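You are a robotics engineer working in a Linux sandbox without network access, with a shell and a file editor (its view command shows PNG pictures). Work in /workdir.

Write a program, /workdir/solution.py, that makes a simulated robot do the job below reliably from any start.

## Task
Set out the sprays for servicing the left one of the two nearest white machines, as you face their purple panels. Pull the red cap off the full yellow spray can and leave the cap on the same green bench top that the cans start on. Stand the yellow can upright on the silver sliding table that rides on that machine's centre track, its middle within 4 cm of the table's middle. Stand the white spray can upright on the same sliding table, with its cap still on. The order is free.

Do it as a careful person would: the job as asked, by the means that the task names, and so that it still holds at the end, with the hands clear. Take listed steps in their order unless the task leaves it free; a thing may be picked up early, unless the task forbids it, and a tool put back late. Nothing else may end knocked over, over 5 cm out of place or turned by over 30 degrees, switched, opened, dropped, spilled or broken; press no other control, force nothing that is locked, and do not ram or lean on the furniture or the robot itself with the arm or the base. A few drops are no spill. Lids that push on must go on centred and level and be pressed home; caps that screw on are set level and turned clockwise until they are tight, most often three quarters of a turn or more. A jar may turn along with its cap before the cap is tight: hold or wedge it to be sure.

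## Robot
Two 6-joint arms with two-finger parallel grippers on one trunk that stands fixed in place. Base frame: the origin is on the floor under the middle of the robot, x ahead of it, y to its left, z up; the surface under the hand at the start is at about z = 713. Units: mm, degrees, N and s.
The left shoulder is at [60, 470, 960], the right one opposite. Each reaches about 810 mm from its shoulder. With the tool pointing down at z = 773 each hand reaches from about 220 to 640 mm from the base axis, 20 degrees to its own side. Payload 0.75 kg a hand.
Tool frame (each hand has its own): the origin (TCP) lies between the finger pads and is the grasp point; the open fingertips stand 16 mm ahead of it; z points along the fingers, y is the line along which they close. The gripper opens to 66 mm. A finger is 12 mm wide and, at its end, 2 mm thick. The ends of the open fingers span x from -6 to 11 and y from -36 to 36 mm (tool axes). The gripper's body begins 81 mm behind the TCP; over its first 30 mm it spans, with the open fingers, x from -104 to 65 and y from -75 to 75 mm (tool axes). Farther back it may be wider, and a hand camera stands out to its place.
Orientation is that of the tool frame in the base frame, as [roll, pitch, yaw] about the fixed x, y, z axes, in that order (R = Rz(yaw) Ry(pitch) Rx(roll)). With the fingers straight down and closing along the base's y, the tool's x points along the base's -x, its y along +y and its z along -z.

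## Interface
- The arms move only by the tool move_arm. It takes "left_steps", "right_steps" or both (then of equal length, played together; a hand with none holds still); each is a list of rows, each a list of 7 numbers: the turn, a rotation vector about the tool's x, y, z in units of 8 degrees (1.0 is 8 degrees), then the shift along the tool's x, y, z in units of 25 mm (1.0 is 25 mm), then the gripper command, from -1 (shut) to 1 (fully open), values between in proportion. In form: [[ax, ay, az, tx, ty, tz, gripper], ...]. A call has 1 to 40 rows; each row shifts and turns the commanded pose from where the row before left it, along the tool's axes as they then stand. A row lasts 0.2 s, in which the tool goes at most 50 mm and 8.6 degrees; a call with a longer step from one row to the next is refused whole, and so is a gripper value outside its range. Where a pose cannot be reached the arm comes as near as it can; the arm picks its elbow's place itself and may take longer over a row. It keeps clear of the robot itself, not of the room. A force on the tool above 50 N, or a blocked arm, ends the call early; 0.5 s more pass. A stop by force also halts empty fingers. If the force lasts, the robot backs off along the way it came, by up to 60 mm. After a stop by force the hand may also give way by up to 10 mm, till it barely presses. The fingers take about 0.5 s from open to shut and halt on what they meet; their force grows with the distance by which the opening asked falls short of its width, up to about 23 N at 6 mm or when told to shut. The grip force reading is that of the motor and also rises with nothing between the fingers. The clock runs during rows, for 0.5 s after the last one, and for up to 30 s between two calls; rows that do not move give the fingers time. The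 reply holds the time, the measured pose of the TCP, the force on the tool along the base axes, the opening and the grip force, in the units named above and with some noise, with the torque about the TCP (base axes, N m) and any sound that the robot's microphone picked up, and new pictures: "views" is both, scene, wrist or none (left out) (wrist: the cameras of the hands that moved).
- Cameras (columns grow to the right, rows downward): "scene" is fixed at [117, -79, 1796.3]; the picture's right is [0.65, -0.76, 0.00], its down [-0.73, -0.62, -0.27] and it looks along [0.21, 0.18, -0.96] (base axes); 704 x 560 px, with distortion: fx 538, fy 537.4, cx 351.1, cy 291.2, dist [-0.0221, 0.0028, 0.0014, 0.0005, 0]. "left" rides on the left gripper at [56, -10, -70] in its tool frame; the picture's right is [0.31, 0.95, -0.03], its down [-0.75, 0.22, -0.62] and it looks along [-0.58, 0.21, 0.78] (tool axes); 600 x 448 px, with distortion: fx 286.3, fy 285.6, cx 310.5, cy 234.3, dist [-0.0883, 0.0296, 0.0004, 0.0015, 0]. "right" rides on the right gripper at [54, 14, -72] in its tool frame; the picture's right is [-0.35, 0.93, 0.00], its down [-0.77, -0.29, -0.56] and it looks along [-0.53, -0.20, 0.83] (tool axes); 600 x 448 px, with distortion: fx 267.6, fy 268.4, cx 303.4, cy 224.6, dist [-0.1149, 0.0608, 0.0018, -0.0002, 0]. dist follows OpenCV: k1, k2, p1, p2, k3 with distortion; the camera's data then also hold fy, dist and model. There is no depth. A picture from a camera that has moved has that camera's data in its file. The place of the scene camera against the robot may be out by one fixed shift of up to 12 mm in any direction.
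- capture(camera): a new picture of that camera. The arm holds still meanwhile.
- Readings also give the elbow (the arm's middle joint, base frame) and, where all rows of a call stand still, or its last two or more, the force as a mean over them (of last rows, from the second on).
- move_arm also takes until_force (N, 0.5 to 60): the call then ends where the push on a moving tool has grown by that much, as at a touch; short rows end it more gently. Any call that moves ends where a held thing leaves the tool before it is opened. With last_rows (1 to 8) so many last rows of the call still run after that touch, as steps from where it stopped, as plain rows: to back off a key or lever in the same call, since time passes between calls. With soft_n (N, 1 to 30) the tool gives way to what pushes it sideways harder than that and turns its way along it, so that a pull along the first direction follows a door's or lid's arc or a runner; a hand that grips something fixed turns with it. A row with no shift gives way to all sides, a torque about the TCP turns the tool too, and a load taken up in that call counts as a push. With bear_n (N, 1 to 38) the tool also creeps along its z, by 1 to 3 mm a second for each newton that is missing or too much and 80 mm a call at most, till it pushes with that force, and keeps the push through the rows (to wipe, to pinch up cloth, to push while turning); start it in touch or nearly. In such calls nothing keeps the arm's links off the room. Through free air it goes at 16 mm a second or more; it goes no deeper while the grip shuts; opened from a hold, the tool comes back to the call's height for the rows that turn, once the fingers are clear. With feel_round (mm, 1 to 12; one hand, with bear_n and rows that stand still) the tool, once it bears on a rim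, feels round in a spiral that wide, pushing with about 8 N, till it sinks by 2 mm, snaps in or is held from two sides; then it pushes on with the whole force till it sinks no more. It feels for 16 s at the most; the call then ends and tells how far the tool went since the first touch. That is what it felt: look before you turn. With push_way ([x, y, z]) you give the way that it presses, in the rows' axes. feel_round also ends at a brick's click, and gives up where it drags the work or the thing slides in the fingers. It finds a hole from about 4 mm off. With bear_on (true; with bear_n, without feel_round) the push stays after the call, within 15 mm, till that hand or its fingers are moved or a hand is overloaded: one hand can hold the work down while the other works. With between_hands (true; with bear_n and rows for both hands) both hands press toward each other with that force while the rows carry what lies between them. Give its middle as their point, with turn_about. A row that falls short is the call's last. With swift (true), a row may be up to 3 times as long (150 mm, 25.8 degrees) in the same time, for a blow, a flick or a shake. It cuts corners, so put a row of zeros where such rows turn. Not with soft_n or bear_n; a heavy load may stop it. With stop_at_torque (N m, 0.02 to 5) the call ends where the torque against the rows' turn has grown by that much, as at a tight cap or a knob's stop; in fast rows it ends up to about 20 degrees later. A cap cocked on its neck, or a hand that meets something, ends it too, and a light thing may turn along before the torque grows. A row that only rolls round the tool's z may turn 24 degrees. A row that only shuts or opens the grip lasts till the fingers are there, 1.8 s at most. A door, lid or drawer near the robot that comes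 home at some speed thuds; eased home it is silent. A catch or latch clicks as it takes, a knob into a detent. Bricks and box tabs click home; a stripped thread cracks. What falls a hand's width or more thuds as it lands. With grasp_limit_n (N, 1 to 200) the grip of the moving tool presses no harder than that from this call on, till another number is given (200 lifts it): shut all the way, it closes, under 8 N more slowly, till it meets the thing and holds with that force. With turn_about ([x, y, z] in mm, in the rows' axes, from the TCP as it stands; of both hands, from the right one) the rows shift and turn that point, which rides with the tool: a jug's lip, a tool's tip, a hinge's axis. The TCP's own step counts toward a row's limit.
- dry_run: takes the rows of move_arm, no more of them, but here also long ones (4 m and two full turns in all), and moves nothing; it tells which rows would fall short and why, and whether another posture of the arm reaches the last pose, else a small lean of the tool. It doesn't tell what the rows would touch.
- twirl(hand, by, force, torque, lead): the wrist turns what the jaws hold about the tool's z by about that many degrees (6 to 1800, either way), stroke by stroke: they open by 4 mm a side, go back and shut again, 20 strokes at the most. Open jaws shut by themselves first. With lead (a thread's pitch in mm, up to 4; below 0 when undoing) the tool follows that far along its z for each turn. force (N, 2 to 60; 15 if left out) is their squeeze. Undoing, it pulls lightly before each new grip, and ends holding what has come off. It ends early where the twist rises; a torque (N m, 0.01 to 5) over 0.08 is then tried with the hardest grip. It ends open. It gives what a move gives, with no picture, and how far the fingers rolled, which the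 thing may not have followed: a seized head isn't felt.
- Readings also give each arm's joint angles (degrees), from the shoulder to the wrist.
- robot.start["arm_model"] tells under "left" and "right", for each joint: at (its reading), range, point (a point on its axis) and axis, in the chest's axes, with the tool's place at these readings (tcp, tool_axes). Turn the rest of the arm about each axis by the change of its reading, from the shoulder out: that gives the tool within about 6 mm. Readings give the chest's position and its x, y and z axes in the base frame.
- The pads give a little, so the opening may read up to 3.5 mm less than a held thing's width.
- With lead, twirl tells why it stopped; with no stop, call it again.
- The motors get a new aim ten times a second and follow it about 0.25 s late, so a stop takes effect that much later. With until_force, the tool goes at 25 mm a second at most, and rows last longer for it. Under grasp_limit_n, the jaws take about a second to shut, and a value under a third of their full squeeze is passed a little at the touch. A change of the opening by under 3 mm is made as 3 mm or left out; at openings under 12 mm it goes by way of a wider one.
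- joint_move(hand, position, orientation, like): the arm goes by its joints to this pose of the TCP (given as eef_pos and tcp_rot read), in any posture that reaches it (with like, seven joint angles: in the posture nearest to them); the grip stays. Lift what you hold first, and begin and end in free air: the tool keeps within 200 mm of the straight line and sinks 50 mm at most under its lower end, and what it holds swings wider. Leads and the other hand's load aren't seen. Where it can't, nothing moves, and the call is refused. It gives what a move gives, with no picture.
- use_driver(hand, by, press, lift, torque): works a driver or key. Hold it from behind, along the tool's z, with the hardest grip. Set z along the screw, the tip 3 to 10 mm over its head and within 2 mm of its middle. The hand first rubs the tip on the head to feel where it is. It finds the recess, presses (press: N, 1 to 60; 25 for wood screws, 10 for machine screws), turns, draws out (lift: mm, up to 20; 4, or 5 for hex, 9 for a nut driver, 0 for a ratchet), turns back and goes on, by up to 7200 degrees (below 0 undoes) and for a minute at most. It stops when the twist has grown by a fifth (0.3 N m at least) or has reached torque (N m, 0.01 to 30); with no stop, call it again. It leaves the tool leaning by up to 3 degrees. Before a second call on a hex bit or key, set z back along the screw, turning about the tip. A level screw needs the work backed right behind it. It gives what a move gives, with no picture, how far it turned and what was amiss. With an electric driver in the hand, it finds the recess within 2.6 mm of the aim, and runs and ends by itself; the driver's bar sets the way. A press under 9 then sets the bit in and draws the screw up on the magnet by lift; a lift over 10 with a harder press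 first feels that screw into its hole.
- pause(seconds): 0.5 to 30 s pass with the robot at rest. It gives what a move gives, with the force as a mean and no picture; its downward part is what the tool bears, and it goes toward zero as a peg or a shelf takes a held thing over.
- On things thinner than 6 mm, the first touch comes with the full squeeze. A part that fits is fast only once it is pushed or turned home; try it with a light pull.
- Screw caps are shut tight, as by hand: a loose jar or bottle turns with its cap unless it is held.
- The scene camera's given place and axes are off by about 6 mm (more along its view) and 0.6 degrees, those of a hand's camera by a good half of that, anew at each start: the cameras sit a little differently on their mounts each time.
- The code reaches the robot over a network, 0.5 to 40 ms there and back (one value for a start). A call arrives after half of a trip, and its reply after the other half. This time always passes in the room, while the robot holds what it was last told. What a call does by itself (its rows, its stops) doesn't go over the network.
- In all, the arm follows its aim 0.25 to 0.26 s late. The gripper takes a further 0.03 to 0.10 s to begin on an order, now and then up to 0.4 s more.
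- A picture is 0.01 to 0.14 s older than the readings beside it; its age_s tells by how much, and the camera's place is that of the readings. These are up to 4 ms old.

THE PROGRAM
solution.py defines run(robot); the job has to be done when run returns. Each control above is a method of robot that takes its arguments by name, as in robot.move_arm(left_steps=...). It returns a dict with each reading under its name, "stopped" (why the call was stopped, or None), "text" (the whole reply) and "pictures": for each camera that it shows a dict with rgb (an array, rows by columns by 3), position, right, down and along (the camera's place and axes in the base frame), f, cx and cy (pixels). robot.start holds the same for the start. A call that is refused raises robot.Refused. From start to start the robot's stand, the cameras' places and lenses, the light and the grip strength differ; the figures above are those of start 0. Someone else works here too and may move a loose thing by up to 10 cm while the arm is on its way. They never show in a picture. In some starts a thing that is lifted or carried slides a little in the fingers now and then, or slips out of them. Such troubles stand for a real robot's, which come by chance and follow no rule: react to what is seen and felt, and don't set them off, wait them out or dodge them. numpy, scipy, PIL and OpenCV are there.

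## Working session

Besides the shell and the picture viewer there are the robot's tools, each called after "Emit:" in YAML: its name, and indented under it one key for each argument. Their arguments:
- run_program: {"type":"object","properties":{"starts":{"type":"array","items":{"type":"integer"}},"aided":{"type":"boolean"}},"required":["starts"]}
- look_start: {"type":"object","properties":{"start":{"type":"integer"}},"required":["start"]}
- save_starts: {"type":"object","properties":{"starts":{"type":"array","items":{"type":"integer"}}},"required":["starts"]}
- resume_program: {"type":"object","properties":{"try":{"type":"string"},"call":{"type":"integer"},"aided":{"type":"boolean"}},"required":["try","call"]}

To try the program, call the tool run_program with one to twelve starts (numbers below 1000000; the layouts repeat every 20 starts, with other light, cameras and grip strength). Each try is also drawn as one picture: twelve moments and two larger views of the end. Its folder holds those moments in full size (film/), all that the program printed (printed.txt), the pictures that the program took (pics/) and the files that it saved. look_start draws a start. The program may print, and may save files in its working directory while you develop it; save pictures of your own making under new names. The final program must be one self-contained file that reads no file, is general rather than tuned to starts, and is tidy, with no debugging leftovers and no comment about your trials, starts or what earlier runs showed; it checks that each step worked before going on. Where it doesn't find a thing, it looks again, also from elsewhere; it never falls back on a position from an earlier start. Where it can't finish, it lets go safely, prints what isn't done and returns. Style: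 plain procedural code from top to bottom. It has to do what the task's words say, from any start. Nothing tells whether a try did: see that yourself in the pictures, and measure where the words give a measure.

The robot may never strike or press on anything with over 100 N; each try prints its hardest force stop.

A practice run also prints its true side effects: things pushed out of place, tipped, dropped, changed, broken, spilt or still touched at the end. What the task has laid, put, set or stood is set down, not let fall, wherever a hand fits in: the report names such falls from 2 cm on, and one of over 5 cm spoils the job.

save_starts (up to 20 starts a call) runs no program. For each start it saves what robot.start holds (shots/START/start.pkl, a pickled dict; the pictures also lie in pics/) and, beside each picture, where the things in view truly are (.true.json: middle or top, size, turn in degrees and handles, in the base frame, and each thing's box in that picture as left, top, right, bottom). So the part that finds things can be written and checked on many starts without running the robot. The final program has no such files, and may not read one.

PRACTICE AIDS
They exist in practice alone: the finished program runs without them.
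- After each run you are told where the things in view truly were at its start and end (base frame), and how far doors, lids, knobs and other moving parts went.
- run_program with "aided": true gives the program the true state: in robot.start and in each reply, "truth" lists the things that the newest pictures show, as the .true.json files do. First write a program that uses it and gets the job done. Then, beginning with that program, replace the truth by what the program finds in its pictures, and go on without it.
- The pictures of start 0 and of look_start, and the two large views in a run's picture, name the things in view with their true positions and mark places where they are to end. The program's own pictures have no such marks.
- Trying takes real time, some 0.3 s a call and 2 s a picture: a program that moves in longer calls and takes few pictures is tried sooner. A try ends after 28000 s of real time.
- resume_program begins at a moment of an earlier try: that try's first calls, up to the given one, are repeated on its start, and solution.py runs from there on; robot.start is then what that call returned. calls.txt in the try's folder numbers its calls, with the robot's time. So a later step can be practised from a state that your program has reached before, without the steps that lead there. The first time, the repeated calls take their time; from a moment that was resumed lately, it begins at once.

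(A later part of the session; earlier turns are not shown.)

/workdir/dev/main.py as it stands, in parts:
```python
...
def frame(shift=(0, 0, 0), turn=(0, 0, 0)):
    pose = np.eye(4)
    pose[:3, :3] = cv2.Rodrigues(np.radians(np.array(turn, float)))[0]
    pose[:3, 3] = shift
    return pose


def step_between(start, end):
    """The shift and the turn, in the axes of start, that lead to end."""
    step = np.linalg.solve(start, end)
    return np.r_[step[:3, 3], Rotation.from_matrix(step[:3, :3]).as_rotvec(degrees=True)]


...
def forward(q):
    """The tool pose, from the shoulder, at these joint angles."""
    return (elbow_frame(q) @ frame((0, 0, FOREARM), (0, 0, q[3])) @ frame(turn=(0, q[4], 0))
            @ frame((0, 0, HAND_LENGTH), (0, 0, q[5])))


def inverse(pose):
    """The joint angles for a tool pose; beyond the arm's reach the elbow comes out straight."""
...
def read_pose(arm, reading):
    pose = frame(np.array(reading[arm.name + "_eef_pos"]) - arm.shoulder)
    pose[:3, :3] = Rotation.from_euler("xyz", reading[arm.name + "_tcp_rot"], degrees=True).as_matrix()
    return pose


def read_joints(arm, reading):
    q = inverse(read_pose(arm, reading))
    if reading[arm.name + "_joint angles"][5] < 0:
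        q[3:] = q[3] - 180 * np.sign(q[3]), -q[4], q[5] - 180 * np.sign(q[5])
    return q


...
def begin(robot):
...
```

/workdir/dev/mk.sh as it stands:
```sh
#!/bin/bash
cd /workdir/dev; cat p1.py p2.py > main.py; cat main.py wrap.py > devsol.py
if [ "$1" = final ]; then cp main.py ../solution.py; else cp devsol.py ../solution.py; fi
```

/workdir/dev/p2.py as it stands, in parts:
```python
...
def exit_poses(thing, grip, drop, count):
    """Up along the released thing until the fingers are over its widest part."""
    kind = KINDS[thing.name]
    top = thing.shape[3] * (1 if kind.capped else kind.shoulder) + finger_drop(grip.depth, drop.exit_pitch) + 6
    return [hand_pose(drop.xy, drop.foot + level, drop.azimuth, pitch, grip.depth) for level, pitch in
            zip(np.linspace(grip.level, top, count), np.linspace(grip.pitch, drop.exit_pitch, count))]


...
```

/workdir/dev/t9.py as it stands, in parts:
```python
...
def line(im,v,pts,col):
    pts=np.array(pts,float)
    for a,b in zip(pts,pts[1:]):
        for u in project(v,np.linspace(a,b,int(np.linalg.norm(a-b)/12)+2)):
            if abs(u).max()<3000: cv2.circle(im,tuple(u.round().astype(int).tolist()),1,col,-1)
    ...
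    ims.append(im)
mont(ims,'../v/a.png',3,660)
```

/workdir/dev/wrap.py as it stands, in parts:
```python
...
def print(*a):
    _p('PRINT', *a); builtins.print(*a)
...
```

```bash
cd /workdir/dev && python3 - <<'E'
s=open('p2.py').read()
s=s.replace("(1 if kind.capped else kind.shoulder) + finger_drop","(kind.shoulder if kind.colour == 'warm' else 1) + finger_drop")
open('p2.py','w').write(s)
E
./mk.sh; (python3 t13.py 1 | grep cannot ) & python3 t13.py 0 | cut -c1-2,66-; wait
```

```text
 0W az-95.0 p23 -> [   0. -121.] az-78 e23 m15| Y az-110.0 p18 -> [0. 0.] az-71 e18 m15| C az90.0 p44 d25 -> [-270. -302.] az95
 1W az-90.0 p8 -> [ 51. 138.] az-29 e0 m14| Y az-90.0 p13 -> [0. 0.] az-31 e5 m14| C az90.0 p44 d31 -> [-299. -331.] az90
 2W az-35.0 p23 -> [ -30. -124.] az-28 e5 m13| Y az-90.0 p13 -> [0. 0.] az-53 e13 m14| C az90.0 p44 d25 -> [-271. -301.] az90
 3W az-80.0 p8 -> [ 63. 133.] az-36 e0 m12| Y az-90.0 p8 -> [-17.  11.] az-48 e5 m15| C az90.0 p44 d32 -> [-295. -328.] az90
 4W az-90.0 p13 -> [ 68. 139.] az-37 e13 m15| Y az-90.0 p8 -> [0. 0.] az-50 e8 m15| C az90.0 p44 d36 -> [-301. -339.] az90
 5W az-80.0 p13 -> [-17. 138.] az-53 e13 m15| Y az-90.0 p8 -> [-17.  11.] az-23 e0 m4| C az90.0 p44 d37 -> [-304. -325.] az90
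 6W az-80.0 p13 -> [  0. 132.] az-21 e5 m14| Y az-90.0 p13 -> [-19.   6.] az-17 e5 m10| C az90.0 p44 d31 -> [-294. -319.] az90
 7W az-80.0 p23 -> [   0. -126.] az-59 e5 m13| Y az-90.0 p13 -> [0. 0.] az-66 e13 m15| C az90.0 p44 d24 -> [-275. -316.] az110
 8W az-85.0 p13 -> [ -30. -124.] az-63 e0 m13| Y az-90.0 p23 -> [0. 0.] az-49 e23 m15| C az90.0 p44 d32 -> [-271. -301.] az90
 9W az-90.0 p23 -> [   0. -119.] az-78 e23 m15| Y az-95.0 p13 -> [0. 0.] az-71 e13 m15| C az90.0 p44 d22 -> [-264. -310.] az90
10W az-80.0 p18 -> [ 56. 118.] az-48 e18 m15| Y az-75.0 p18 -> [0. 0.] az-48 e18 m9| C az90.0 p44 d26 -> [-263. -306.] az75
11W az-85.0 p13 -> [ -28. -118.] az-60 e0 m12| Y az-90.0 p13 -> [-16.  12.] az-56 e13 m15| C az90.0 p44 d29 -> [-263. -305.] az115
12W az-85.0 p23 -> [ -29. -121.] az-61 e23 m15| Y az-90.0 p13 -> [-8.  6.] az-57 e13 m15| C az90.0 p44 d27 -> [-267. -294.] az100
13W az-80.0 p8 -> [ 53. 143.] az-35 e8 m15| Y az-90.0 p8 -> [0. 0.] az-43 e8 m15| C az90.0 p44 d33 -> [-307. -327.] az90
14W az-20.0 p8 -> [ 50. 137.] az3 e0 m14| Y az-90.0 p13 -> [-9.  5.] az-39 e5 m14| C az90.0 p44 d29 -> [-295. -321.] az90
15W az-80.0 p18 -> [ 57. 120.] az-43 e18 m15| Y az-90.0 p23 -> [-8.  5.] az-38 e23 m14| C az90.0 p44 d28 -> [-269. -316.] az100
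16W az-35.0 p8 -> [ 67. 138.] az-5 e0 m14| Y az-90.0 p13 -> [-16.  12.] az-48 e5 m14| C az90.0 p44 d32 -> [-300. -333.] az90
17W az-85.0 p18 -> [ -30. -122.] az-65 e5 m14| Y az-90.0 p13 -> [-16.  12.] az-61 e13 m15| C az90.0 p44 d27 -> [-268. -321.] az95
18W az-80.0 p8 -> [ 33. 138.] az-44 e8 m15| Y az-90.0 p13 -> [-16.  12.] az-21 e0 m14| C az90.0 p44 d36 -> [-307. -325.] az90
19W az-90.0 p13 -> [ -30. -124.] az-66 e5 m14| Y az-90.0 p18 -> [-8.  6.] az-51 e18 m14| C az90.0 p44 d32 -> [-274. -317.] az95
```

Emit:
run_program:
  starts: [1,2,3,18]
  aided: true

```text
start 1: the program ran to its end; ended at 264 s after 178 calls; force stops 1, the hardest at 50 N; side effects: oil spray is still touched; picture: runs/009_start1/film.png
truly, at the start (base frame, mm): lubricant can middle [331.0, -59.0, 912.0], turned -94.0 degrees; first finished robot table middle [662.0, 116.0, 996.0], slid to 0.0 (shut 0.0, open 305.0); flux cleaner can middle [351.0, 116.0, 887.0], turned 172.0 degrees; second finished robot emergency stop middle [396.0, -659.0, 943.0], slid to 0.0 (shut 0.0, open 8.0); first finished robot emergency stop middle [497.0, 345.0, 943.0], slid to 0.0 (shut 0.0, open 8.0); second finished robot start button middle [372.0, -657.0, 881.0], slid to -0.0 (shut 0.0, open 4.0); first finished robot start button middle [473.0, 347.0, 881.0], slid to -0.0 (shut 0.0, open 4.0); can cap middle [351.0, 116.0, 965.0], turned 172.0 degrees; can cap middle [331.0, -59.0, 1016.0], turned -94.0 degrees
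truly, at the end (base frame, mm): lubricant can middle [657.0, 120.0, 1123.0], turned -30.0 degrees; first finished robot table middle [662.0, 116.0, 996.0], slid to 0.0 (shut 0.0, open 305.0); flux cleaner can middle [725.0, 251.0, 1097.0], turned -122.0 degrees; can cap middle [725.0, 251.0, 1175.0], turned -122.0 degrees; second finished robot emergency stop middle [396.0, -659.0, 943.0], slid to 0.0 (shut 0.0, open 8.0); first finished robot tool slide middle [963.0, 271.0, 1296.0], slid to 0.0 (shut 0.0, open 74.0); first finished robot emergency stop middle [497.0, 345.0, 943.0], slid to 0.0 (shut 0.0, open 8.0); second finished robot start button middle [372.0, -657.0, 881.0], slid to -0.0 (shut 0.0, open 4.0); first finished robot start button middle [473.0, 347.0, 881.0], slid to -0.0 (shut 0.0, open 4.0)
truly, parts that move: first finished robot table slides from 0 (shut) to 305 (open) mm: 0 at the start, 0 to 0 on the way, 0 at the end; second finished robot emergency stop slides from 0 (shut) to 8 (open) mm: 0 at the start, 0 to 0 on the way, 0 at the end; first finished robot emergency stop slides from 0 (shut) to 8 (open) mm: 0 at the start, 0 to 0 on the way, 0 at the end; second finished robot start button slides from 0 (shut) to 4 (open) mm: -0 at the start, -0 to -0 on the way, -0 at the end; first finished robot start button slides from 0 (shut) to 4 (open) mm: -0 at the start, -0 to -0 on the way, -0 at the end; first finished robot tool slide slides from 0 (shut) to 74 (open) mm: 0 at the start, 0 to 0 on the way, 0 at the end
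e 627, in send
    raise Trouble(f"the {arm.name} arm was stopped: {job.reading['stopped']}")
<run_path>.Trouble: the left arm was stopped: stopped in row 1 (left hand): the force on the tool passed its limit at 50 N (the readings are from after the stop); the commanded pose is now the measured one

start 2: the program ran to its end; ended at 208 s after 105 calls; force stops 0; side effects: none; picture: runs/009_start2/film.png
truly, at the start (base frame, mm): lubricant can middle [322.0, -96.0, 830.0], turned -62.0 degrees; first finished robot table middle [596.0, 89.0, 905.0], slid to 0.0 (shut 0.0, open 276.0); flux cleaner can middle [334.0, 52.0, 807.0], turned -168.0 degrees; can cap middle [322.0, -96.0, 923.0], turned -62.0 degrees; can cap middle [334.0, 52.0, 877.0], turned -168.0 degrees; first finished robot emergency stop middle [421.0, 277.0, 857.0], slid to 0.0 (shut 0.0, open 8.0); first finished robot start button middle [399.0, 276.0, 802.0], slid to -0.0 (shut 0.0, open 4.0)
truly, at the end (base frame, mm): lubricant can middle [322.0, -96.0, 830.0], turned -62.0 degrees; first finished robot table middle [596.0, 89.0, 905.0], slid to 0.0 (shut 0.0, open 276.0); flux cleaner can middle [572.0, -34.0, 997.0], turned -159.0 degrees; can cap middle [322.0, -96.0, 923.0], turned -62.0 degrees; can cap middle [572.0, -34.0, 1068.0], turned -162.0 degrees; first finished robot emergency stop middle [421.0, 277.0, 857.0], slid to 0.0 (shut 0.0, open 8.0); second finished robot emergency stop middle [445.0, -638.0, 857.0], slid to 0.0 (shut 0.0, open 8.0)
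truly, parts that move: first finished robot table slides from 0 (shut) to 276 (open) mm: 0 at the start, 0 to 0 on the way, 0 at the end; first finished robot emergency stop slides from 0 (shut) to 8 (open) mm: 0 at the start, 0 to 0 on the way, 0 at the end; first finished robot start button slides from 0 (shut) to 4 (open) mm: -0 at the start, -0 to -0 on the way, -0 at the end; second finished robot emergency stop slides from 0 (shut) to 8 (open) mm: 0 at the start, 0 to 0 on the way, 0 at the end; first finished robot tool slide slides from 0 (shut) to 67 (open) mm: 0 at the start, 0 to 0 on the way, 0 at the end
^^^^^^^^^^^^^^^^^^^^^^
  File "solution.py", line 1126, in g
    try: o = f(*a, **k)
             ~^^^^^^^^^
  File "solution.py", line 988, in take_can
    raise Trouble(f"the {can.name} could not be " + ("gripped" if can.found else "found"))
<run_path>.Trouble: the yellow can could not be gripped

start 3: the program ran to its end; ended at 139 s after 74 calls; force stops 1, the hardest at 50 N; side effects: stock can is still touched; picture: runs/009_start3/film.png
truly, at the start (base frame, mm): lubricant can middle [394.0, -96.0, 897.0], turned -73.0 degrees; first finished robot table middle [677.0, 119.0, 977.0], slid to 0.0 (shut 0.0, open 301.0); flux cleaner can middle [386.0, 80.0, 872.0], turned 166.0 degrees; can cap middle [386.0, 80.0, 951.0], turned 166.0 degrees; can cap middle [394.0, -96.0, 1002.0], turned -73.0 degrees; second finished robot emergency stop middle [523.0, -674.0, 925.0], slid to 0.0 (shut 0.0, open 8.0); first finished robot emergency stop middle [484.0, 320.0, 925.0], slid to 0.0 (shut 0.0, open 8.0); second finished robot start button middle [499.0, -676.0, 864.0], slid to -0.0 (shut 0.0, open 4.0); first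 finished robot start button middle [461.0, 319.0, 864.0], slid to -0.0 (shut 0.0, open 4.0)
truly, at the end (base frame, mm): lubricant can middle [394.0, -96.0, 897.0], turned -73.0 degrees; first finished robot table middle [677.0, 119.0, 977.0], slid to 0.0 (shut 0.0, open 301.0); flux cleaner can middle [733.0, 255.0, 1079.0], turned -145.0 degrees; can cap middle [734.0, 255.0, 1158.0], turned -145.0 degrees; first finished robot emergency stop middle [484.0, 320.0, 925.0], slid to 0.0 (shut 0.0, open 8.0); first finished robot start button middle [461.0, 319.0, 864.0], slid to -0.0 (shut 0.0, open 4.0); brown flux bottle middle [540.0, 485.0, 877.0], turned 17.0 degrees; second finished robot emergency stop middle [523.0, -674.0, 925.0], slid to 0.0 (shut 0.0, open 8.0); can cap middle [394.0, -96.0, 1002.0], turned -73.0 degrees
truly, parts that move: first finished robot table slides from 0 (shut) to 301 (open) mm: 0 at the start, 0 to 0 on the way, 0 at the end; second finished robot emergency stop slides from 0 (shut) to 8 (open) mm: 0 at the start, 0 to 0 on the way, 0 at the end; first finished robot emergency stop slides from 0 (shut) to 8 (open) mm: 0 at the start, 0 to 0 on the way, 0 at the end; second finished robot start button slides from 0 (shut) to 4 (open) mm: -0 at the start, -0 to -0 on the way, -0 at the end; first finished robot start button slides from 0 (shut) to 4 (open) mm: -0 at the start, -0 to -0 on the way, -0 at the end
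e 627, in send
    raise Trouble(f"the {arm.name} arm was stopped: {job.reading['stopped']}")
<run_path>.Trouble: the left arm was stopped: stopped in row 1 (left hand): the force on the tool passed its limit at 50 N (the readings are from after the stop); the commanded pose is now the measured one

start 18: the program ran to its end; ended at 292 s after 208 calls; force stops 0; side effects: none; picture: runs/009_start18/film.png
truly, at the start (base frame, mm): lubricant can middle [298.0, -133.0, 936.0], turned -68.0 degrees; first finished robot table middle [612.0, 59.0, 1015.0], slid to 0.0 (shut 0.0, open 313.0); flux cleaner can middle [315.0, 51.0, 908.0], turned -176.0 degrees; first finished robot emergency stop middle [427.0, 282.0, 961.0], slid to 0.0 (shut 0.0, open 9.0); first finished robot start button middle [402.0, 282.0, 898.0], slid to -0.0 (shut 0.0, open 4.0); can cap middle [298.0, -133.0, 1048.0], turned -68.0 degrees; second finished robot emergency stop middle [395.0, -753.0, 961.0], slid to 0.0 (shut 0.0, open 9.0); second finished robot start button middle [370.0, -752.0, 898.0], slid to -0.0 (shut 0.0, open 4.0); waste glue jar middle [636.0, 472.0, 890.0], turned -95.0 degrees; can cap middle [315.0, 51.0, 993.0], turned -176.0 degrees
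truly, at the end (base frame, mm): lubricant can middle [608.0, 59.0, 1151.0], turned -25.0 degrees; first finished robot table middle [612.0, 59.0, 1015.0], slid to 0.0 (shut 0.0, open 313.0); flux cleaner can middle [681.0, 194.0, 1124.0], turned -129.0 degrees; first finished robot emergency stop middle [427.0, 282.0, 961.0], slid to 0.0 (shut 0.0, open 9.0); first finished robot start button middle [402.0, 282.0, 898.0], slid to -0.0 (shut 0.0, open 4.0); second finished robot emergency stop middle [395.0, -753.0, 961.0], slid to 0.0 (shut 0.0, open 9.0); can cap middle [301.0, -265.0, 834.0], turned -69.0 degrees; second finished robot start button middle [370.0, -752.0, 898.0], slid to -0.0 (shut 0.0, open 4.0)
truly, parts that move: first finished robot table slides from 0 (shut) to 313 (open) mm: 0 at the start, 0 to 0 on the way, 0 at the end; first finished robot emergency stop slides from 0 (shut) to 9 (open) mm: 0 at the start, 0 to 0 on the way, 0 at the end; first finished robot start button slides from 0 (shut) to 4 (open) mm: -0 at the start, -0 to -0 on the way, -0 at the end; second finished robot emergency stop slides from 0 (shut) to 9 (open) mm: 0 at the start, 0 to 0 on the way, 0 at the end; second finished robot start button slides from 0 (shut) to 4 (open) mm: -0 at the start, -0 to -0 on the way, -0 at the end; first finished robot tool slide slides from 0 (shut) to 75 (open) mm: 0 at the start, 0 to 0 on the way, 0 at the end
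```

```bash
cd /workdir/runs; f(){ sed 's/ \[0\.[0-9]s\]//; s/  */ /g' | cut -c1-150; }; for s in 1 3; do echo == $s; grep -B9 '^STOP' 009_start$s/out.txt | f; done; echo == 2; grep -B1 'line_up' 009_start2/out.txt | grep fit_can | f; for s in 1 2 3 18; do echo == $s; grep TRUE 009_start$s/out.txt | grep -v 'can cap' | f; done; ls 009_start2/pics/*.png | tail -4
```

```text
== 1
169 TRUE set_down lubricant can [ -7.2 2.4 350. ] fwd/left/up [-25.6 1.9 -33.8] tilt 1 gap 52.1
170 nudge -> [-4.6 3.8 21.5] q[-31 39 42 0 26 2] F[37.6, -22.7, 6.1] gap 52.1
171 nudge -> [-4. 3.7 21.6] q[-31 38 42 1 26 2] F[36.4, -20.6, 3.4] gap 52.1
172 nudge -> [-3. 3.2 21.7] q[-31 38 43 1 26 2] F[39.7, -24.9, 6.8] gap 52.1
173 nudge -> [-3.5 2.1 17.9] q[-31 38 43 2 26 1] F[17.8, -12.2, -6.0] gap 52.1
174 nudge -> [-2.7 4.1 17.4] q[-31 38 43 0 26 2] F[34.0, -22.3, 2.0] gap 52.1
175 nudge -> [-3.6 2.1 19.6] q[-31 38 43 1 25 2] F[39.6, -24.0, 4.0] gap 52.1
176 nudge -> [-4. 2.2 18.5] q[-31 38 43 1 25 2] F[14.8, -8.8, -10.4] gap 52.1
177 nudge -> [-4. 2.1 18.1] q[-31 38 43 1 25 2] F[19.3, -10.6, -10.0] gap 52.1
STOP 178 stopped in row 1 (left hand): the force on the tool passed its limit at 50 N (the readings are from after the stop); the commanded pose is no
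== 3
65 TRUE set_down can cap [ 62. 132.5 409. ] fwd/left/up [-29.1 1.3 51.3] tilt 1 gap 57.4
66 nudge -> [-3.6 0.3 24. ] q[-15 43 43 -34 24 36] F[29.2, -6.0, 4.3] gap 57.4
67 nudge -> [-4.1 0.2 23.2] q[-15 43 43 -35 23 38] F[-1.6, -0.7, -8.8] gap 57.4
68 nudge -> [-4.1 -0.6 23.5] q[-15 43 44 -34 23 37] F[3.1, 0.2, -11.1] gap 57.4
69 nudge -> [-4.7 -1.1 21.1] q[-15 43 43 -34 23 37] F[3.7, -0.6, -10.0] gap 57.4
70 nudge -> [-4.4 -0.2 20.1] q[-15 43 43 -34 23 37] F[17.3, -3.8, -10.1] gap 57.4
71 nudge -> [-4.1 0.2 20.9] q[-15 43 43 -33 23 36] F[6.6, -1.8, -14.0] gap 57.4
72 nudge -> [-3.9 1.8 18.8] q[-15 43 43 -35 23 38] F[47.2, -8.9, -2.2] gap 57.4
73 nudge -> [-4. 0.9 20.4] q[-15 43 43 -35 23 38] F[46.1, -9.1, -4.3] gap 57.4
STOP 74 stopped in row 1 (left hand): the force on the tool passed its limit at 50 N (the readings are from after the stop); the commanded pose is now
== 2
19 fit_can -> ([-262.5 -27.9 27.9 174.4] 0.44 [0.9 0.4]) 
85 fit_can -> ([-282.3 -174.7 28.1 220.6] 0.45 [1. 0.2]) 
89 fit_can -> ([-282.2 -175.1 28.1 220.6] 0.45 [1. 0.1]) 
93 fit_can -> ([-281.8 -175.2 28. 220.1] 0.45 [1. 0.1]) 
97 fit_can -> ([-282.1 -175. 28.1 220. ] 0.46 [1. 0.1]) 
101 fit_can -> ([-281.7 -175. 28.1 220.1] 0.44 [1. 0.]) 
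105 fit_can -> ([-281.9 -175.2 28.1 220. ] 0.46 [1. 0.1]) 
== 1
41 TRUE close_on flux cleaner can [-310. -24.8 92. ] fwd/left/up [-25.8 1.1 -28.3] tilt 0 gap 52.1
44 TRUE set_down flux cleaner can [ 52.2 137.6 322. ] fwd/left/up [-26.4 1.6 -28.6] tilt 2 gap 52.1
116 TRUE close_on lubricant can [-316. -200.8 117. ] fwd/left/up [-26.8 1.2 -34.8] tilt 0 gap 52.1
137 TRUE close_on lubricant can [-316. -200.8 117. ] fwd/left/up [ -26.3 -0.5 -105.6] tilt 0 gap 51.3
169 TRUE set_down lubricant can [ -7.2 2.4 350. ] fwd/left/up [-25.6 1.9 -33.8] tilt 1 gap 52.1
== 2
36 TRUE close_on flux cleaner can [-264.5 -23.8 84. ] fwd/left/up [-19.6 -0. -24.9] tilt 0 gap 47.9
39 TRUE set_down flux cleaner can [ -32.1 -121.5 297. ] fwd/left/up [-17.7 0.2 -24.5] tilt 1 gap 47.9
== 3
62 TRUE close_on flux cleaner can [-293.8 -21.4 93. ] fwd/left/up [-30.1 -0.1 -28.6] tilt 0 gap 57.4
65 TRUE set_down flux cleaner can [ 62. 131.5 330. ] fwd/left/up [-28.6 0.4 -27.7] tilt 1 gap 57.4
== 18
43 TRUE close_on flux cleaner can [-297.9 -10. 99. ] fwd/left/up [-30. 0.2 -31.2] tilt 0 gap 59.8
46 TRUE set_down flux cleaner can [ 66.6 136.7 346. ] fwd/left/up [-28.5 0.7 -30.4] tilt 0 gap 59.8
124 TRUE close_on lubricant can [-312.1 -195.1 127. ] fwd/left/up [-26.8 1.3 -38.6] tilt 0 gap 60.5
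145 TRUE close_on lubricant can [-312.1 -195.1 127. ] fwd/left/up [ -29. -0.8 -110.7] tilt 0 gap 59.0
177 TRUE set_down lubricant can [ -5. 2.9 370. ] fwd/left/up [-26.6 0.4 -38.3] tilt 1 gap 60.5
009_start2/pics/121_left.png
009_start2/pics/124_left.png
009_start2/pics/126_left.png
009_start2/pics/129_left.png
```

```bash
cd /workdir/dev && cat > lg.py <<'E'
import os,sys,pickle;os.environ.setdefault('DEVOUT','/dev/null')
import main as M, numpy as np
np.set_printoptions(precision=1,suppress=True,linewidth=200)
def load(run):
    L=pickle.load(open(f'/workdir/runs/{run}/log.pkl','rb'))
    class R: start=L[0][2]
    job=M.begin(R()); out=[]
    for i,(n,k,o) in enumerate(L):
        if n=='move_arm':
            for arm in (job.left,job.right):
                rows=k.get(arm.name+'_steps')
                if not rows: continue
                for r in rows: arm.aim=arm.aim@M.frame(np.array(r[3:6])*25,np.array(r[:3])*8)
                out.append((i,arm.name,M.inverse(arm.aim),M.read_joints(arm,o),arm.aim[:3,3]-M.read_pose(arm,o)[:3,3],np.array(o[arm.name+'_wrist_force']),o))
                if o['stopped']: arm.aim=M.read_pose(arm,o)
    return L,out
if __name__=='__main__':
    L,out=load(sys.argv[1]); a,b=map(int,sys.argv[2:4])
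    for i,n,qc,q,d,F,o in out:
        if a<=i<=b: print(i,n[0],qc[1:5],(qc-q),'d',d,'F',F,[l for l in o['text'].split('\n') if not l.startswith(('left','right','chest','t:'))] or '')
E
python3 lg.py 009_start1 166 178; python3 lg.py 009_start3 63 69;  python3 lg.py 009_start18 44 52; python3 lg.py 009_start18 175 190
```

```text
166 r [-28.  85.   0. 105.] [ 0.1 -0.3 -1.4 -0.3  0.7  0.3] d [-3.3 -0.8  8.3] F [ 1.9  0.4 -7.9] 
167 l [ 21.4  64.6 -49.   28.1] [ 0.2 -0.9 -1.  -0.8 -0.7 -0.1] d [ 0.6  3.3 20.8] F [-13.8   9.6 -11.1] 
168 l [38.3 36.1  1.3 29.8] [ 0.2 -1.1 -0.2 -0.1 -0.7 -0.4] d [-1.9  4.2 18.2] F [-28.   17.4 -18.3] 
170 l [34.1 43.   0.2 24.7] [ 0.1 -4.6  1.3 -0.2 -1.7 -0.4] d [-12.8   9.2  52.7] F [ 37.6 -22.7   6.1] 
171 l [33.7 43.3  1.  24.5] [-0.  -4.7  1.1  0.1 -1.6 -0.5] d [-14.3   7.9  54.7] F [ 36.4 -20.6   3.4] 
172 l [33.5 43.7  1.2 24.3] [ 0.1 -4.5  0.7  0.2 -1.4 -0.6] d [-12.9   9.1  54.6] F [ 39.7 -24.9   6.8] 
173 l [33.4 42.8  1.4 24.1] [ 0.1 -4.6  0.2 -0.4 -1.5  0.2] d [-14.    9.3  61. ] F [ 17.8 -12.2  -6. ] 
174 l [33.2 43.5  0.3 23.9] [ 0.2 -4.8  0.9 -0.2 -1.6 -0.2] d [-13.8  10.5  57.7] F [ 34.  -22.3   2. ] 
175 l [33.  43.8  1.  23.8] [ 0.2 -5.   0.8 -0.2 -1.6 -0.2] d [-14.4  10.3  60.3] F [ 39.6 -24.    4. ] 
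176 l [32.8 42.9  0.8 23.6] [-0.  -5.2 -0.1 -0.  -1.4 -0.3] d [-16.8   9.8  69.7] F [ 14.8  -8.8 -10.4] 
177 l [32.6 42.8  1.1 23.6] [-0.1 -5.3 -0.1 -0.  -1.5 -0.3] d [-17.8   9.7  72.3] F [ 19.3 -10.6 -10. ] 
178 l [32.2 44.9  1.  22.5] [-0.  -5.7  1.1  0.1 -1.4 -0.5] d [-18.3  10.4  66.8] F [-8.8  5.5 -4.3] ['stops so far: 1, the hardest at 50 N', 'stopped in row 1 (left hand): the force on the tool passed its limit at 50 N (the readings are from after the stop); the commanded pose is now the measured one']
63 l [ 14.4  84.2 -77.8  30.2] [-0.1  0.  -0.9 -0.1 -0.7  0.2] d [3.2 0.2 7.2] F [-18.    8.1  -6.9] 
64 l [ 42.7  37.7 -29.1  27. ] [-0.1 -0.7 -0.5  0.8 -0.3 -0.2] d [-1.4  1.  13. ] F [-33.8   6.2 -11.5] 
66 l [ 40.9  43.7 -34.1  23. ] [-0.  -2.4  0.6 -0.2 -1.   0.7] d [-5.1  2.7 29.2] F [29.2 -6.   4.3] 
67 l [ 40.6  42.9 -34.4  22.7] [-0.2 -2.8 -0.5  0.5 -0.7 -0.2] d [-6.6  1.5 40.9] F [-1.6 -0.7 -8.8] 
68 l [ 40.2  42.4 -33.7  22.7] [-0.3 -3.  -1.1  0.7 -0.7 -0.3] d [-7.7  0.8 49.5] F [  3.1   0.2 -11.1] 
69 l [ 39.8  42.1 -33.9  22.7] [-0.3 -3.4 -1.1  0.1 -0.5  0.3] d [-10.   -0.8  54.1] F [  3.7  -0.6 -10. ] 
44 l [  8.   83.5 -68.9  33.1] [ 0.3 -0.1 -1.  -0.8  0.   0. ] d [ 1.6  1.2 10.8] F [-16.3  10.3  -9.6] 
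45 l [ 34.5  42.4 -37.7  31. ] [ 0.2 -1.2  0.6 -1.4 -1.1  1. ] d [-2.3  3.3 13.2] F [-30.6   8.5 -14.9] 
47 l [ 32.5  48.7 -43.2  27.8] [ 0.2 -2.6  0.1 -0.8 -0.  -0. ] d [-8.5  4.2 31. ] F [30.8 -9.1  6. ] 
48 l [ 32.1  47.8 -43.3  27.6] [ 0.1 -2.8 -0.8 -1.1 -0.3  0.3] d [-9.6  3.6 41.9] F [ 9.2 -3.3 -5. ] 
49 l [ 31.8  47.6 -43.6  27.5] [ 0.1 -3.  -0.  -1.5 -0.6  0.8] d [-10.6   4.1  40.2] F [ 4.3 -2.1 -6.8] 
50 l [ 31.4  48.5 -43.9  27.3] [-0.  -3.5  0.9 -1.2 -0.7  0.5] d [-12.1   4.3  37.9] F [29.2 -7.8  2.8] 
51 l [ 31.   48.8 -43.   27.1] [-0.1 -3.8  0.6 -0.7 -0.8  0.3] d [-13.3   4.3  43.7] F [32.5 -9.1  1.2] 
52 l [ 30.7  48.4 -44.   27. ] [-0.1 -3.8  0.1 -0.6 -0.7  0.1] d [-13.7   4.8  47.2] F [25.5 -7.8 -1.4] 
175 l [ 26.1  50.2 -38.3  31.9] [-0.  -3.2 -0.  -0.8 -1.   0.1] d [-8.7  9.5 40.6] F [ -4.4   2.1 -13. ] 
176 l [ 38.3  28.9 -21.1  36.3] [ 0.1 -1.7  1.6 -0.8 -1.8  0.3] d [-3.2  3.3 14.1] F [-27.   15.9 -17.7] 
178 l [ 32.2  39.2 -25.7  30.5] [ 0.2 -4.6  2.4 -2.5 -2.   2.1] d [-14.4  10.4  44.2] F [ 34.8 -20.7   9.6] 
179 l [ 31.8  39.6 -26.1  30.3] [ 0.4 -4.6  2.2 -2.2 -1.9  1.5] d [-12.8  12.9  45.1] F [ 36.  -22.   10.2] 
180 l [ 31.6  39.9 -26.4  30.1] [ 0.3 -4.6  2.3 -2.2 -2.1  1.5] d [-13.1  12.6  45.4] F [ 26.5 -16.8   3. ] 
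181 l [ 31.4  40.3 -26.7  29.9] [ 0.1 -4.8  2.6 -1.7 -2.2  1.2] d [-14.4  11.5  44.7] F [ 28.6 -16.7   5.1] 
182 l [ 31.3  40.5 -25.1  29.7] [-0.2 -4.6  2.1 -0.9 -1.8  0.6] d [-15.8   9.   44.5] F [ 33.3 -19.5   6.9] 
183 l [ 31.1  40.2 -26.5  29.6] [ 0.1 -4.3  1.5 -1.5 -1.5  1. ] d [-14.9  10.4  45.6] F [ 33.1 -20.    8.2] 
184 l [ 31.   39.  -25.4  29.4] [ 0.3 -3.8 -0.1 -1.  -0.8  0.4] d [-13.4  12.5  50.3] F [11.5 -6.4 -5.9] 
185 l [ 31.3  41.9 -27.1  28.4] [ 0.1 -3.6  1.5 -1.6 -1.1  1. ] d [-12.4   8.1  36.4] F [12.  -6.3 -2.2] 
186 l [ 30.2  43.2 -27.8  27.3] [ 0.  -4.3  1.4 -1.4 -1.3  1.1] d [-15.   10.1  45.1] F [ 34.6 -20.    8.8] 
187 l [ 29.7  44.5 -28.5  26.3] [ 0.2 -4.3  1.5 -1.8 -1.2  1.6] d [-14.3  11.2  45.1] F [ 33.9 -19.6   7.8] 
188 l [ 29.4  45.8 -29.6  25.4] [ 0.2 -4.3  1.4 -2.2 -1.3  1.9] d [-13.8  11.1  45. ] F [ 33.8 -19.1   7. ] 
189 l [ 29.1  47.  -30.8  24.5] [ 0.2 -4.4  1.8 -2.6 -1.6  2.3] d [-13.6  11.3  44.6] F [ 32.1 -19.4   6.3] 
190 l [ 28.8  48.5 -32.1  23.5] [ 0.2 -4.1  1.8 -2.7 -1.6  2.3] d [-12.3  10.6  40.1] F [ 31.3 -18.8   6. ] 
```

```bash
cd /workdir/dev && cat > t15.py <<'E'
from lg import *
import matplotlib; matplotlib.use('Agg'); import matplotlib.pyplot as P
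def tau(q,F,Mo):
    T=M.forward(q); J=[]
    for d in np.eye(6)*1e-3:
        s=M.step_between(T,M.forward(q+d))/np.radians(1e-3)
        J.append(np.r_[T[:3,:3]@s[:3]/1000,T[:3,:3]@np.radians(s[3:])])
    return -np.array(J)@np.r_[F,Mo]
if __name__=='__main__':
  f,ax=P.subplots(4,2,figsize=(16,11))
  for c,run in enumerate(sys.argv[1:3]):
    L,out=load(run); o=[x for x in out if x[1]=='left']
    I=[x[0] for x in o]; E=np.array([x[2]-x[3] for x in o]); T=np.array([tau(x[3],x[5],x[6]['left_moment']) for x in o])
    for r,j in enumerate((0,1,2,4)):
        k=(T[:30,j]@E[:30,j])/(E[:30,j]@E[:30,j]); print(j,k)
        ax[r,c].plot(I,E[:,j],'.-',I,T[:,j]/k,'.-'); ax[r,c].grid(); ax[r,c].set_title(f'{run} j{j} k={k:.2f}')
  P.tight_layout(); P.savefig('../v/a.png')
E
python3 t15.py 009_start1 009_start18
```

```text
Traceback (most recent call last):
  File "/workdir/dev/t15.py", line 2, in <module>
    import matplotlib; matplotlib.use('Agg'); import matplotlib.pyplot as P
    ^^^^^^^^^^^^^^^^^
ModuleNotFoundError: No module named 'matplotlib'
```

View /workdir/v/a.png

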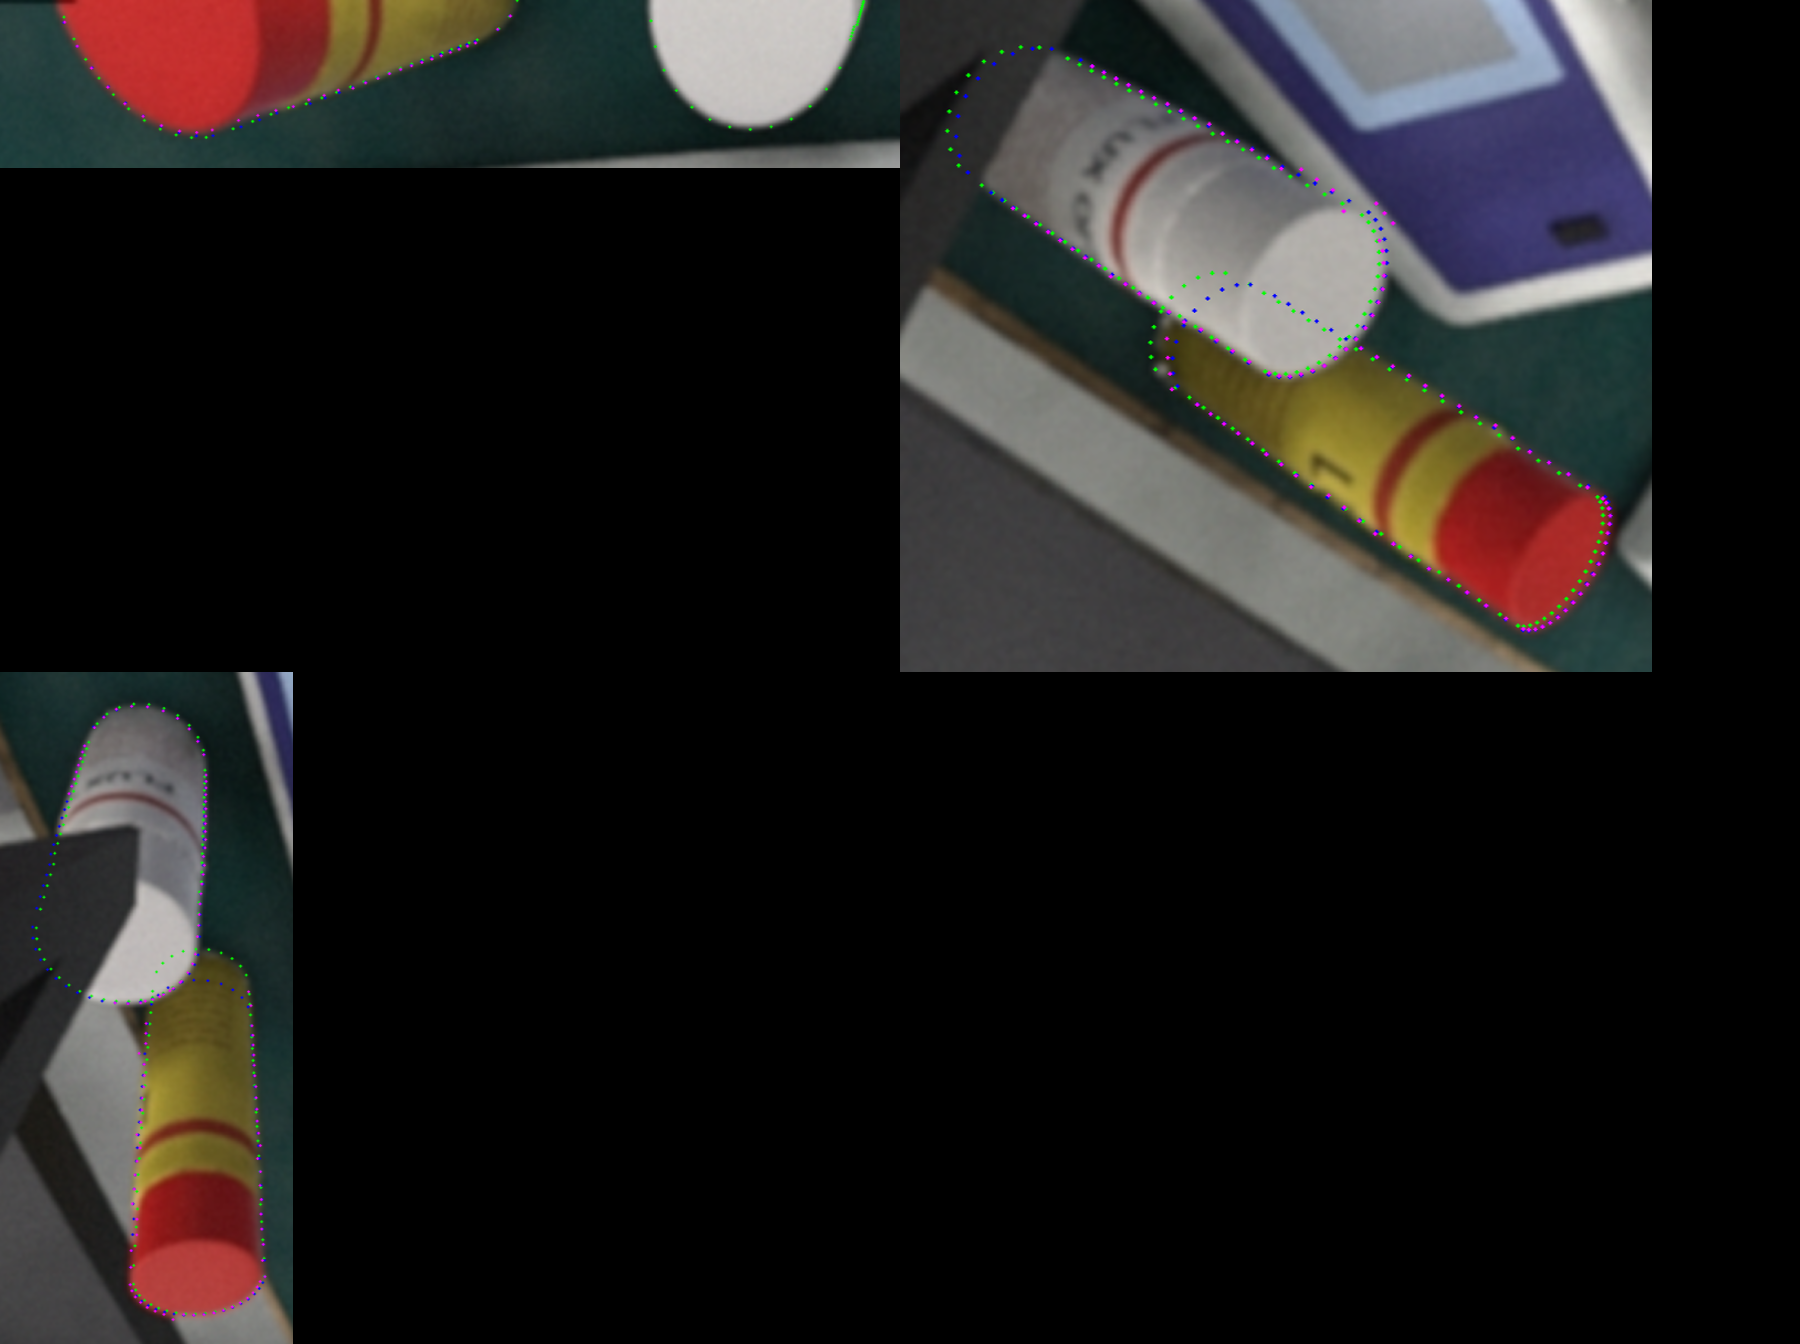

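```bash
cd /workdir/dev && rm ../v/a.png; cat > pl.py <<'E'
import cv2,numpy as np
def plot(series,title='',w=700,h=230,line=True):
    im=np.full((h,w,3),255,np.uint8); X=np.concatenate([s[0] for s in series]); Y=np.concatenate([s[1] for s in series])
    x0,x1,y0,y1=X.min(),X.max(),Y.min(),Y.max()
    f=lambda x,y:(int(40+(x-x0)/(x1-x0)*(w-50)),int(h-18-(y-y0)/(y1-y0)*(h-30)))
    def ticks(a,b):
        s=10**np.floor(np.log10((b-a)/2)); s*= 5 if (b-a)/s>15 else 2 if (b-a)/s>8 else 1
        return np.arange(np.ceil(a/s)*s,b,s)
    for y in ticks(y0,y1): cv2.line(im,f(x0,y),f(x1,y),(220,)*3); cv2.putText(im,'%g'%round(y,3),(2,f(x0,y)[1]+4),0,.4,0)
    for x in ticks(x0,x1): cv2.line(im,f(x,y0),f(x,y1),(220,)*3); cv2.putText(im,'%g'%round(x,3),(f(x,y0)[0]-8,h-4),0,.4,0)
    for (x,y),c in zip(series,[(200,0,0),(0,0,220),(0,150,0),(0,0,0)]):
        p=np.array([f(a,b) for a,b in zip(x,y)])
        if line: cv2.polylines(im,[p],False,c,1,cv2.LINE_AA)
        for q in p: cv2.circle(im,tuple(map(int,q)),2,c,-1)
    cv2.putText(im,title,(50,14),0,.5,0); return im
E
python3 - <<'E'
s=open('t15.py').read()
s=s.replace("import matplotlib; matplotlib.use('Agg'); import matplotlib.pyplot as P","import pl,cv2").replace("f,ax=P.subplots(4,2,figsize=(16,11))","ax=[[],[]]")
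s=s.replace("ax[r,c].plot(I,E[:,j],'.-',I,T[:,j]/k,'.-'); ax[r,c].grid(); ax[r,c].set_title(f'{run} j{j} k={k:.2f}')","ax[c].append(pl.plot([(I,E[:,j]),(I,T[:,j]/k)],f'{run} j{j} k={k:.2f}'))")
s=s.replace("P.tight_layout(); P.savefig('../v/a.png')","cv2.imwrite('../v/a.png',np.hstack([np.vstack(a) for a in ax]))")
open('t15.py','w').write(s)
E
python3 t15.py 009_start1 009_start18
```

```text
0 0.10687425737461806
1 2.455419085793035
2 4.914745373855082
4 0.1851187758043841
0 0.15456198519316144
1 3.684595160507595
2 7.271417838897136
4 -0.7193923879574262
```

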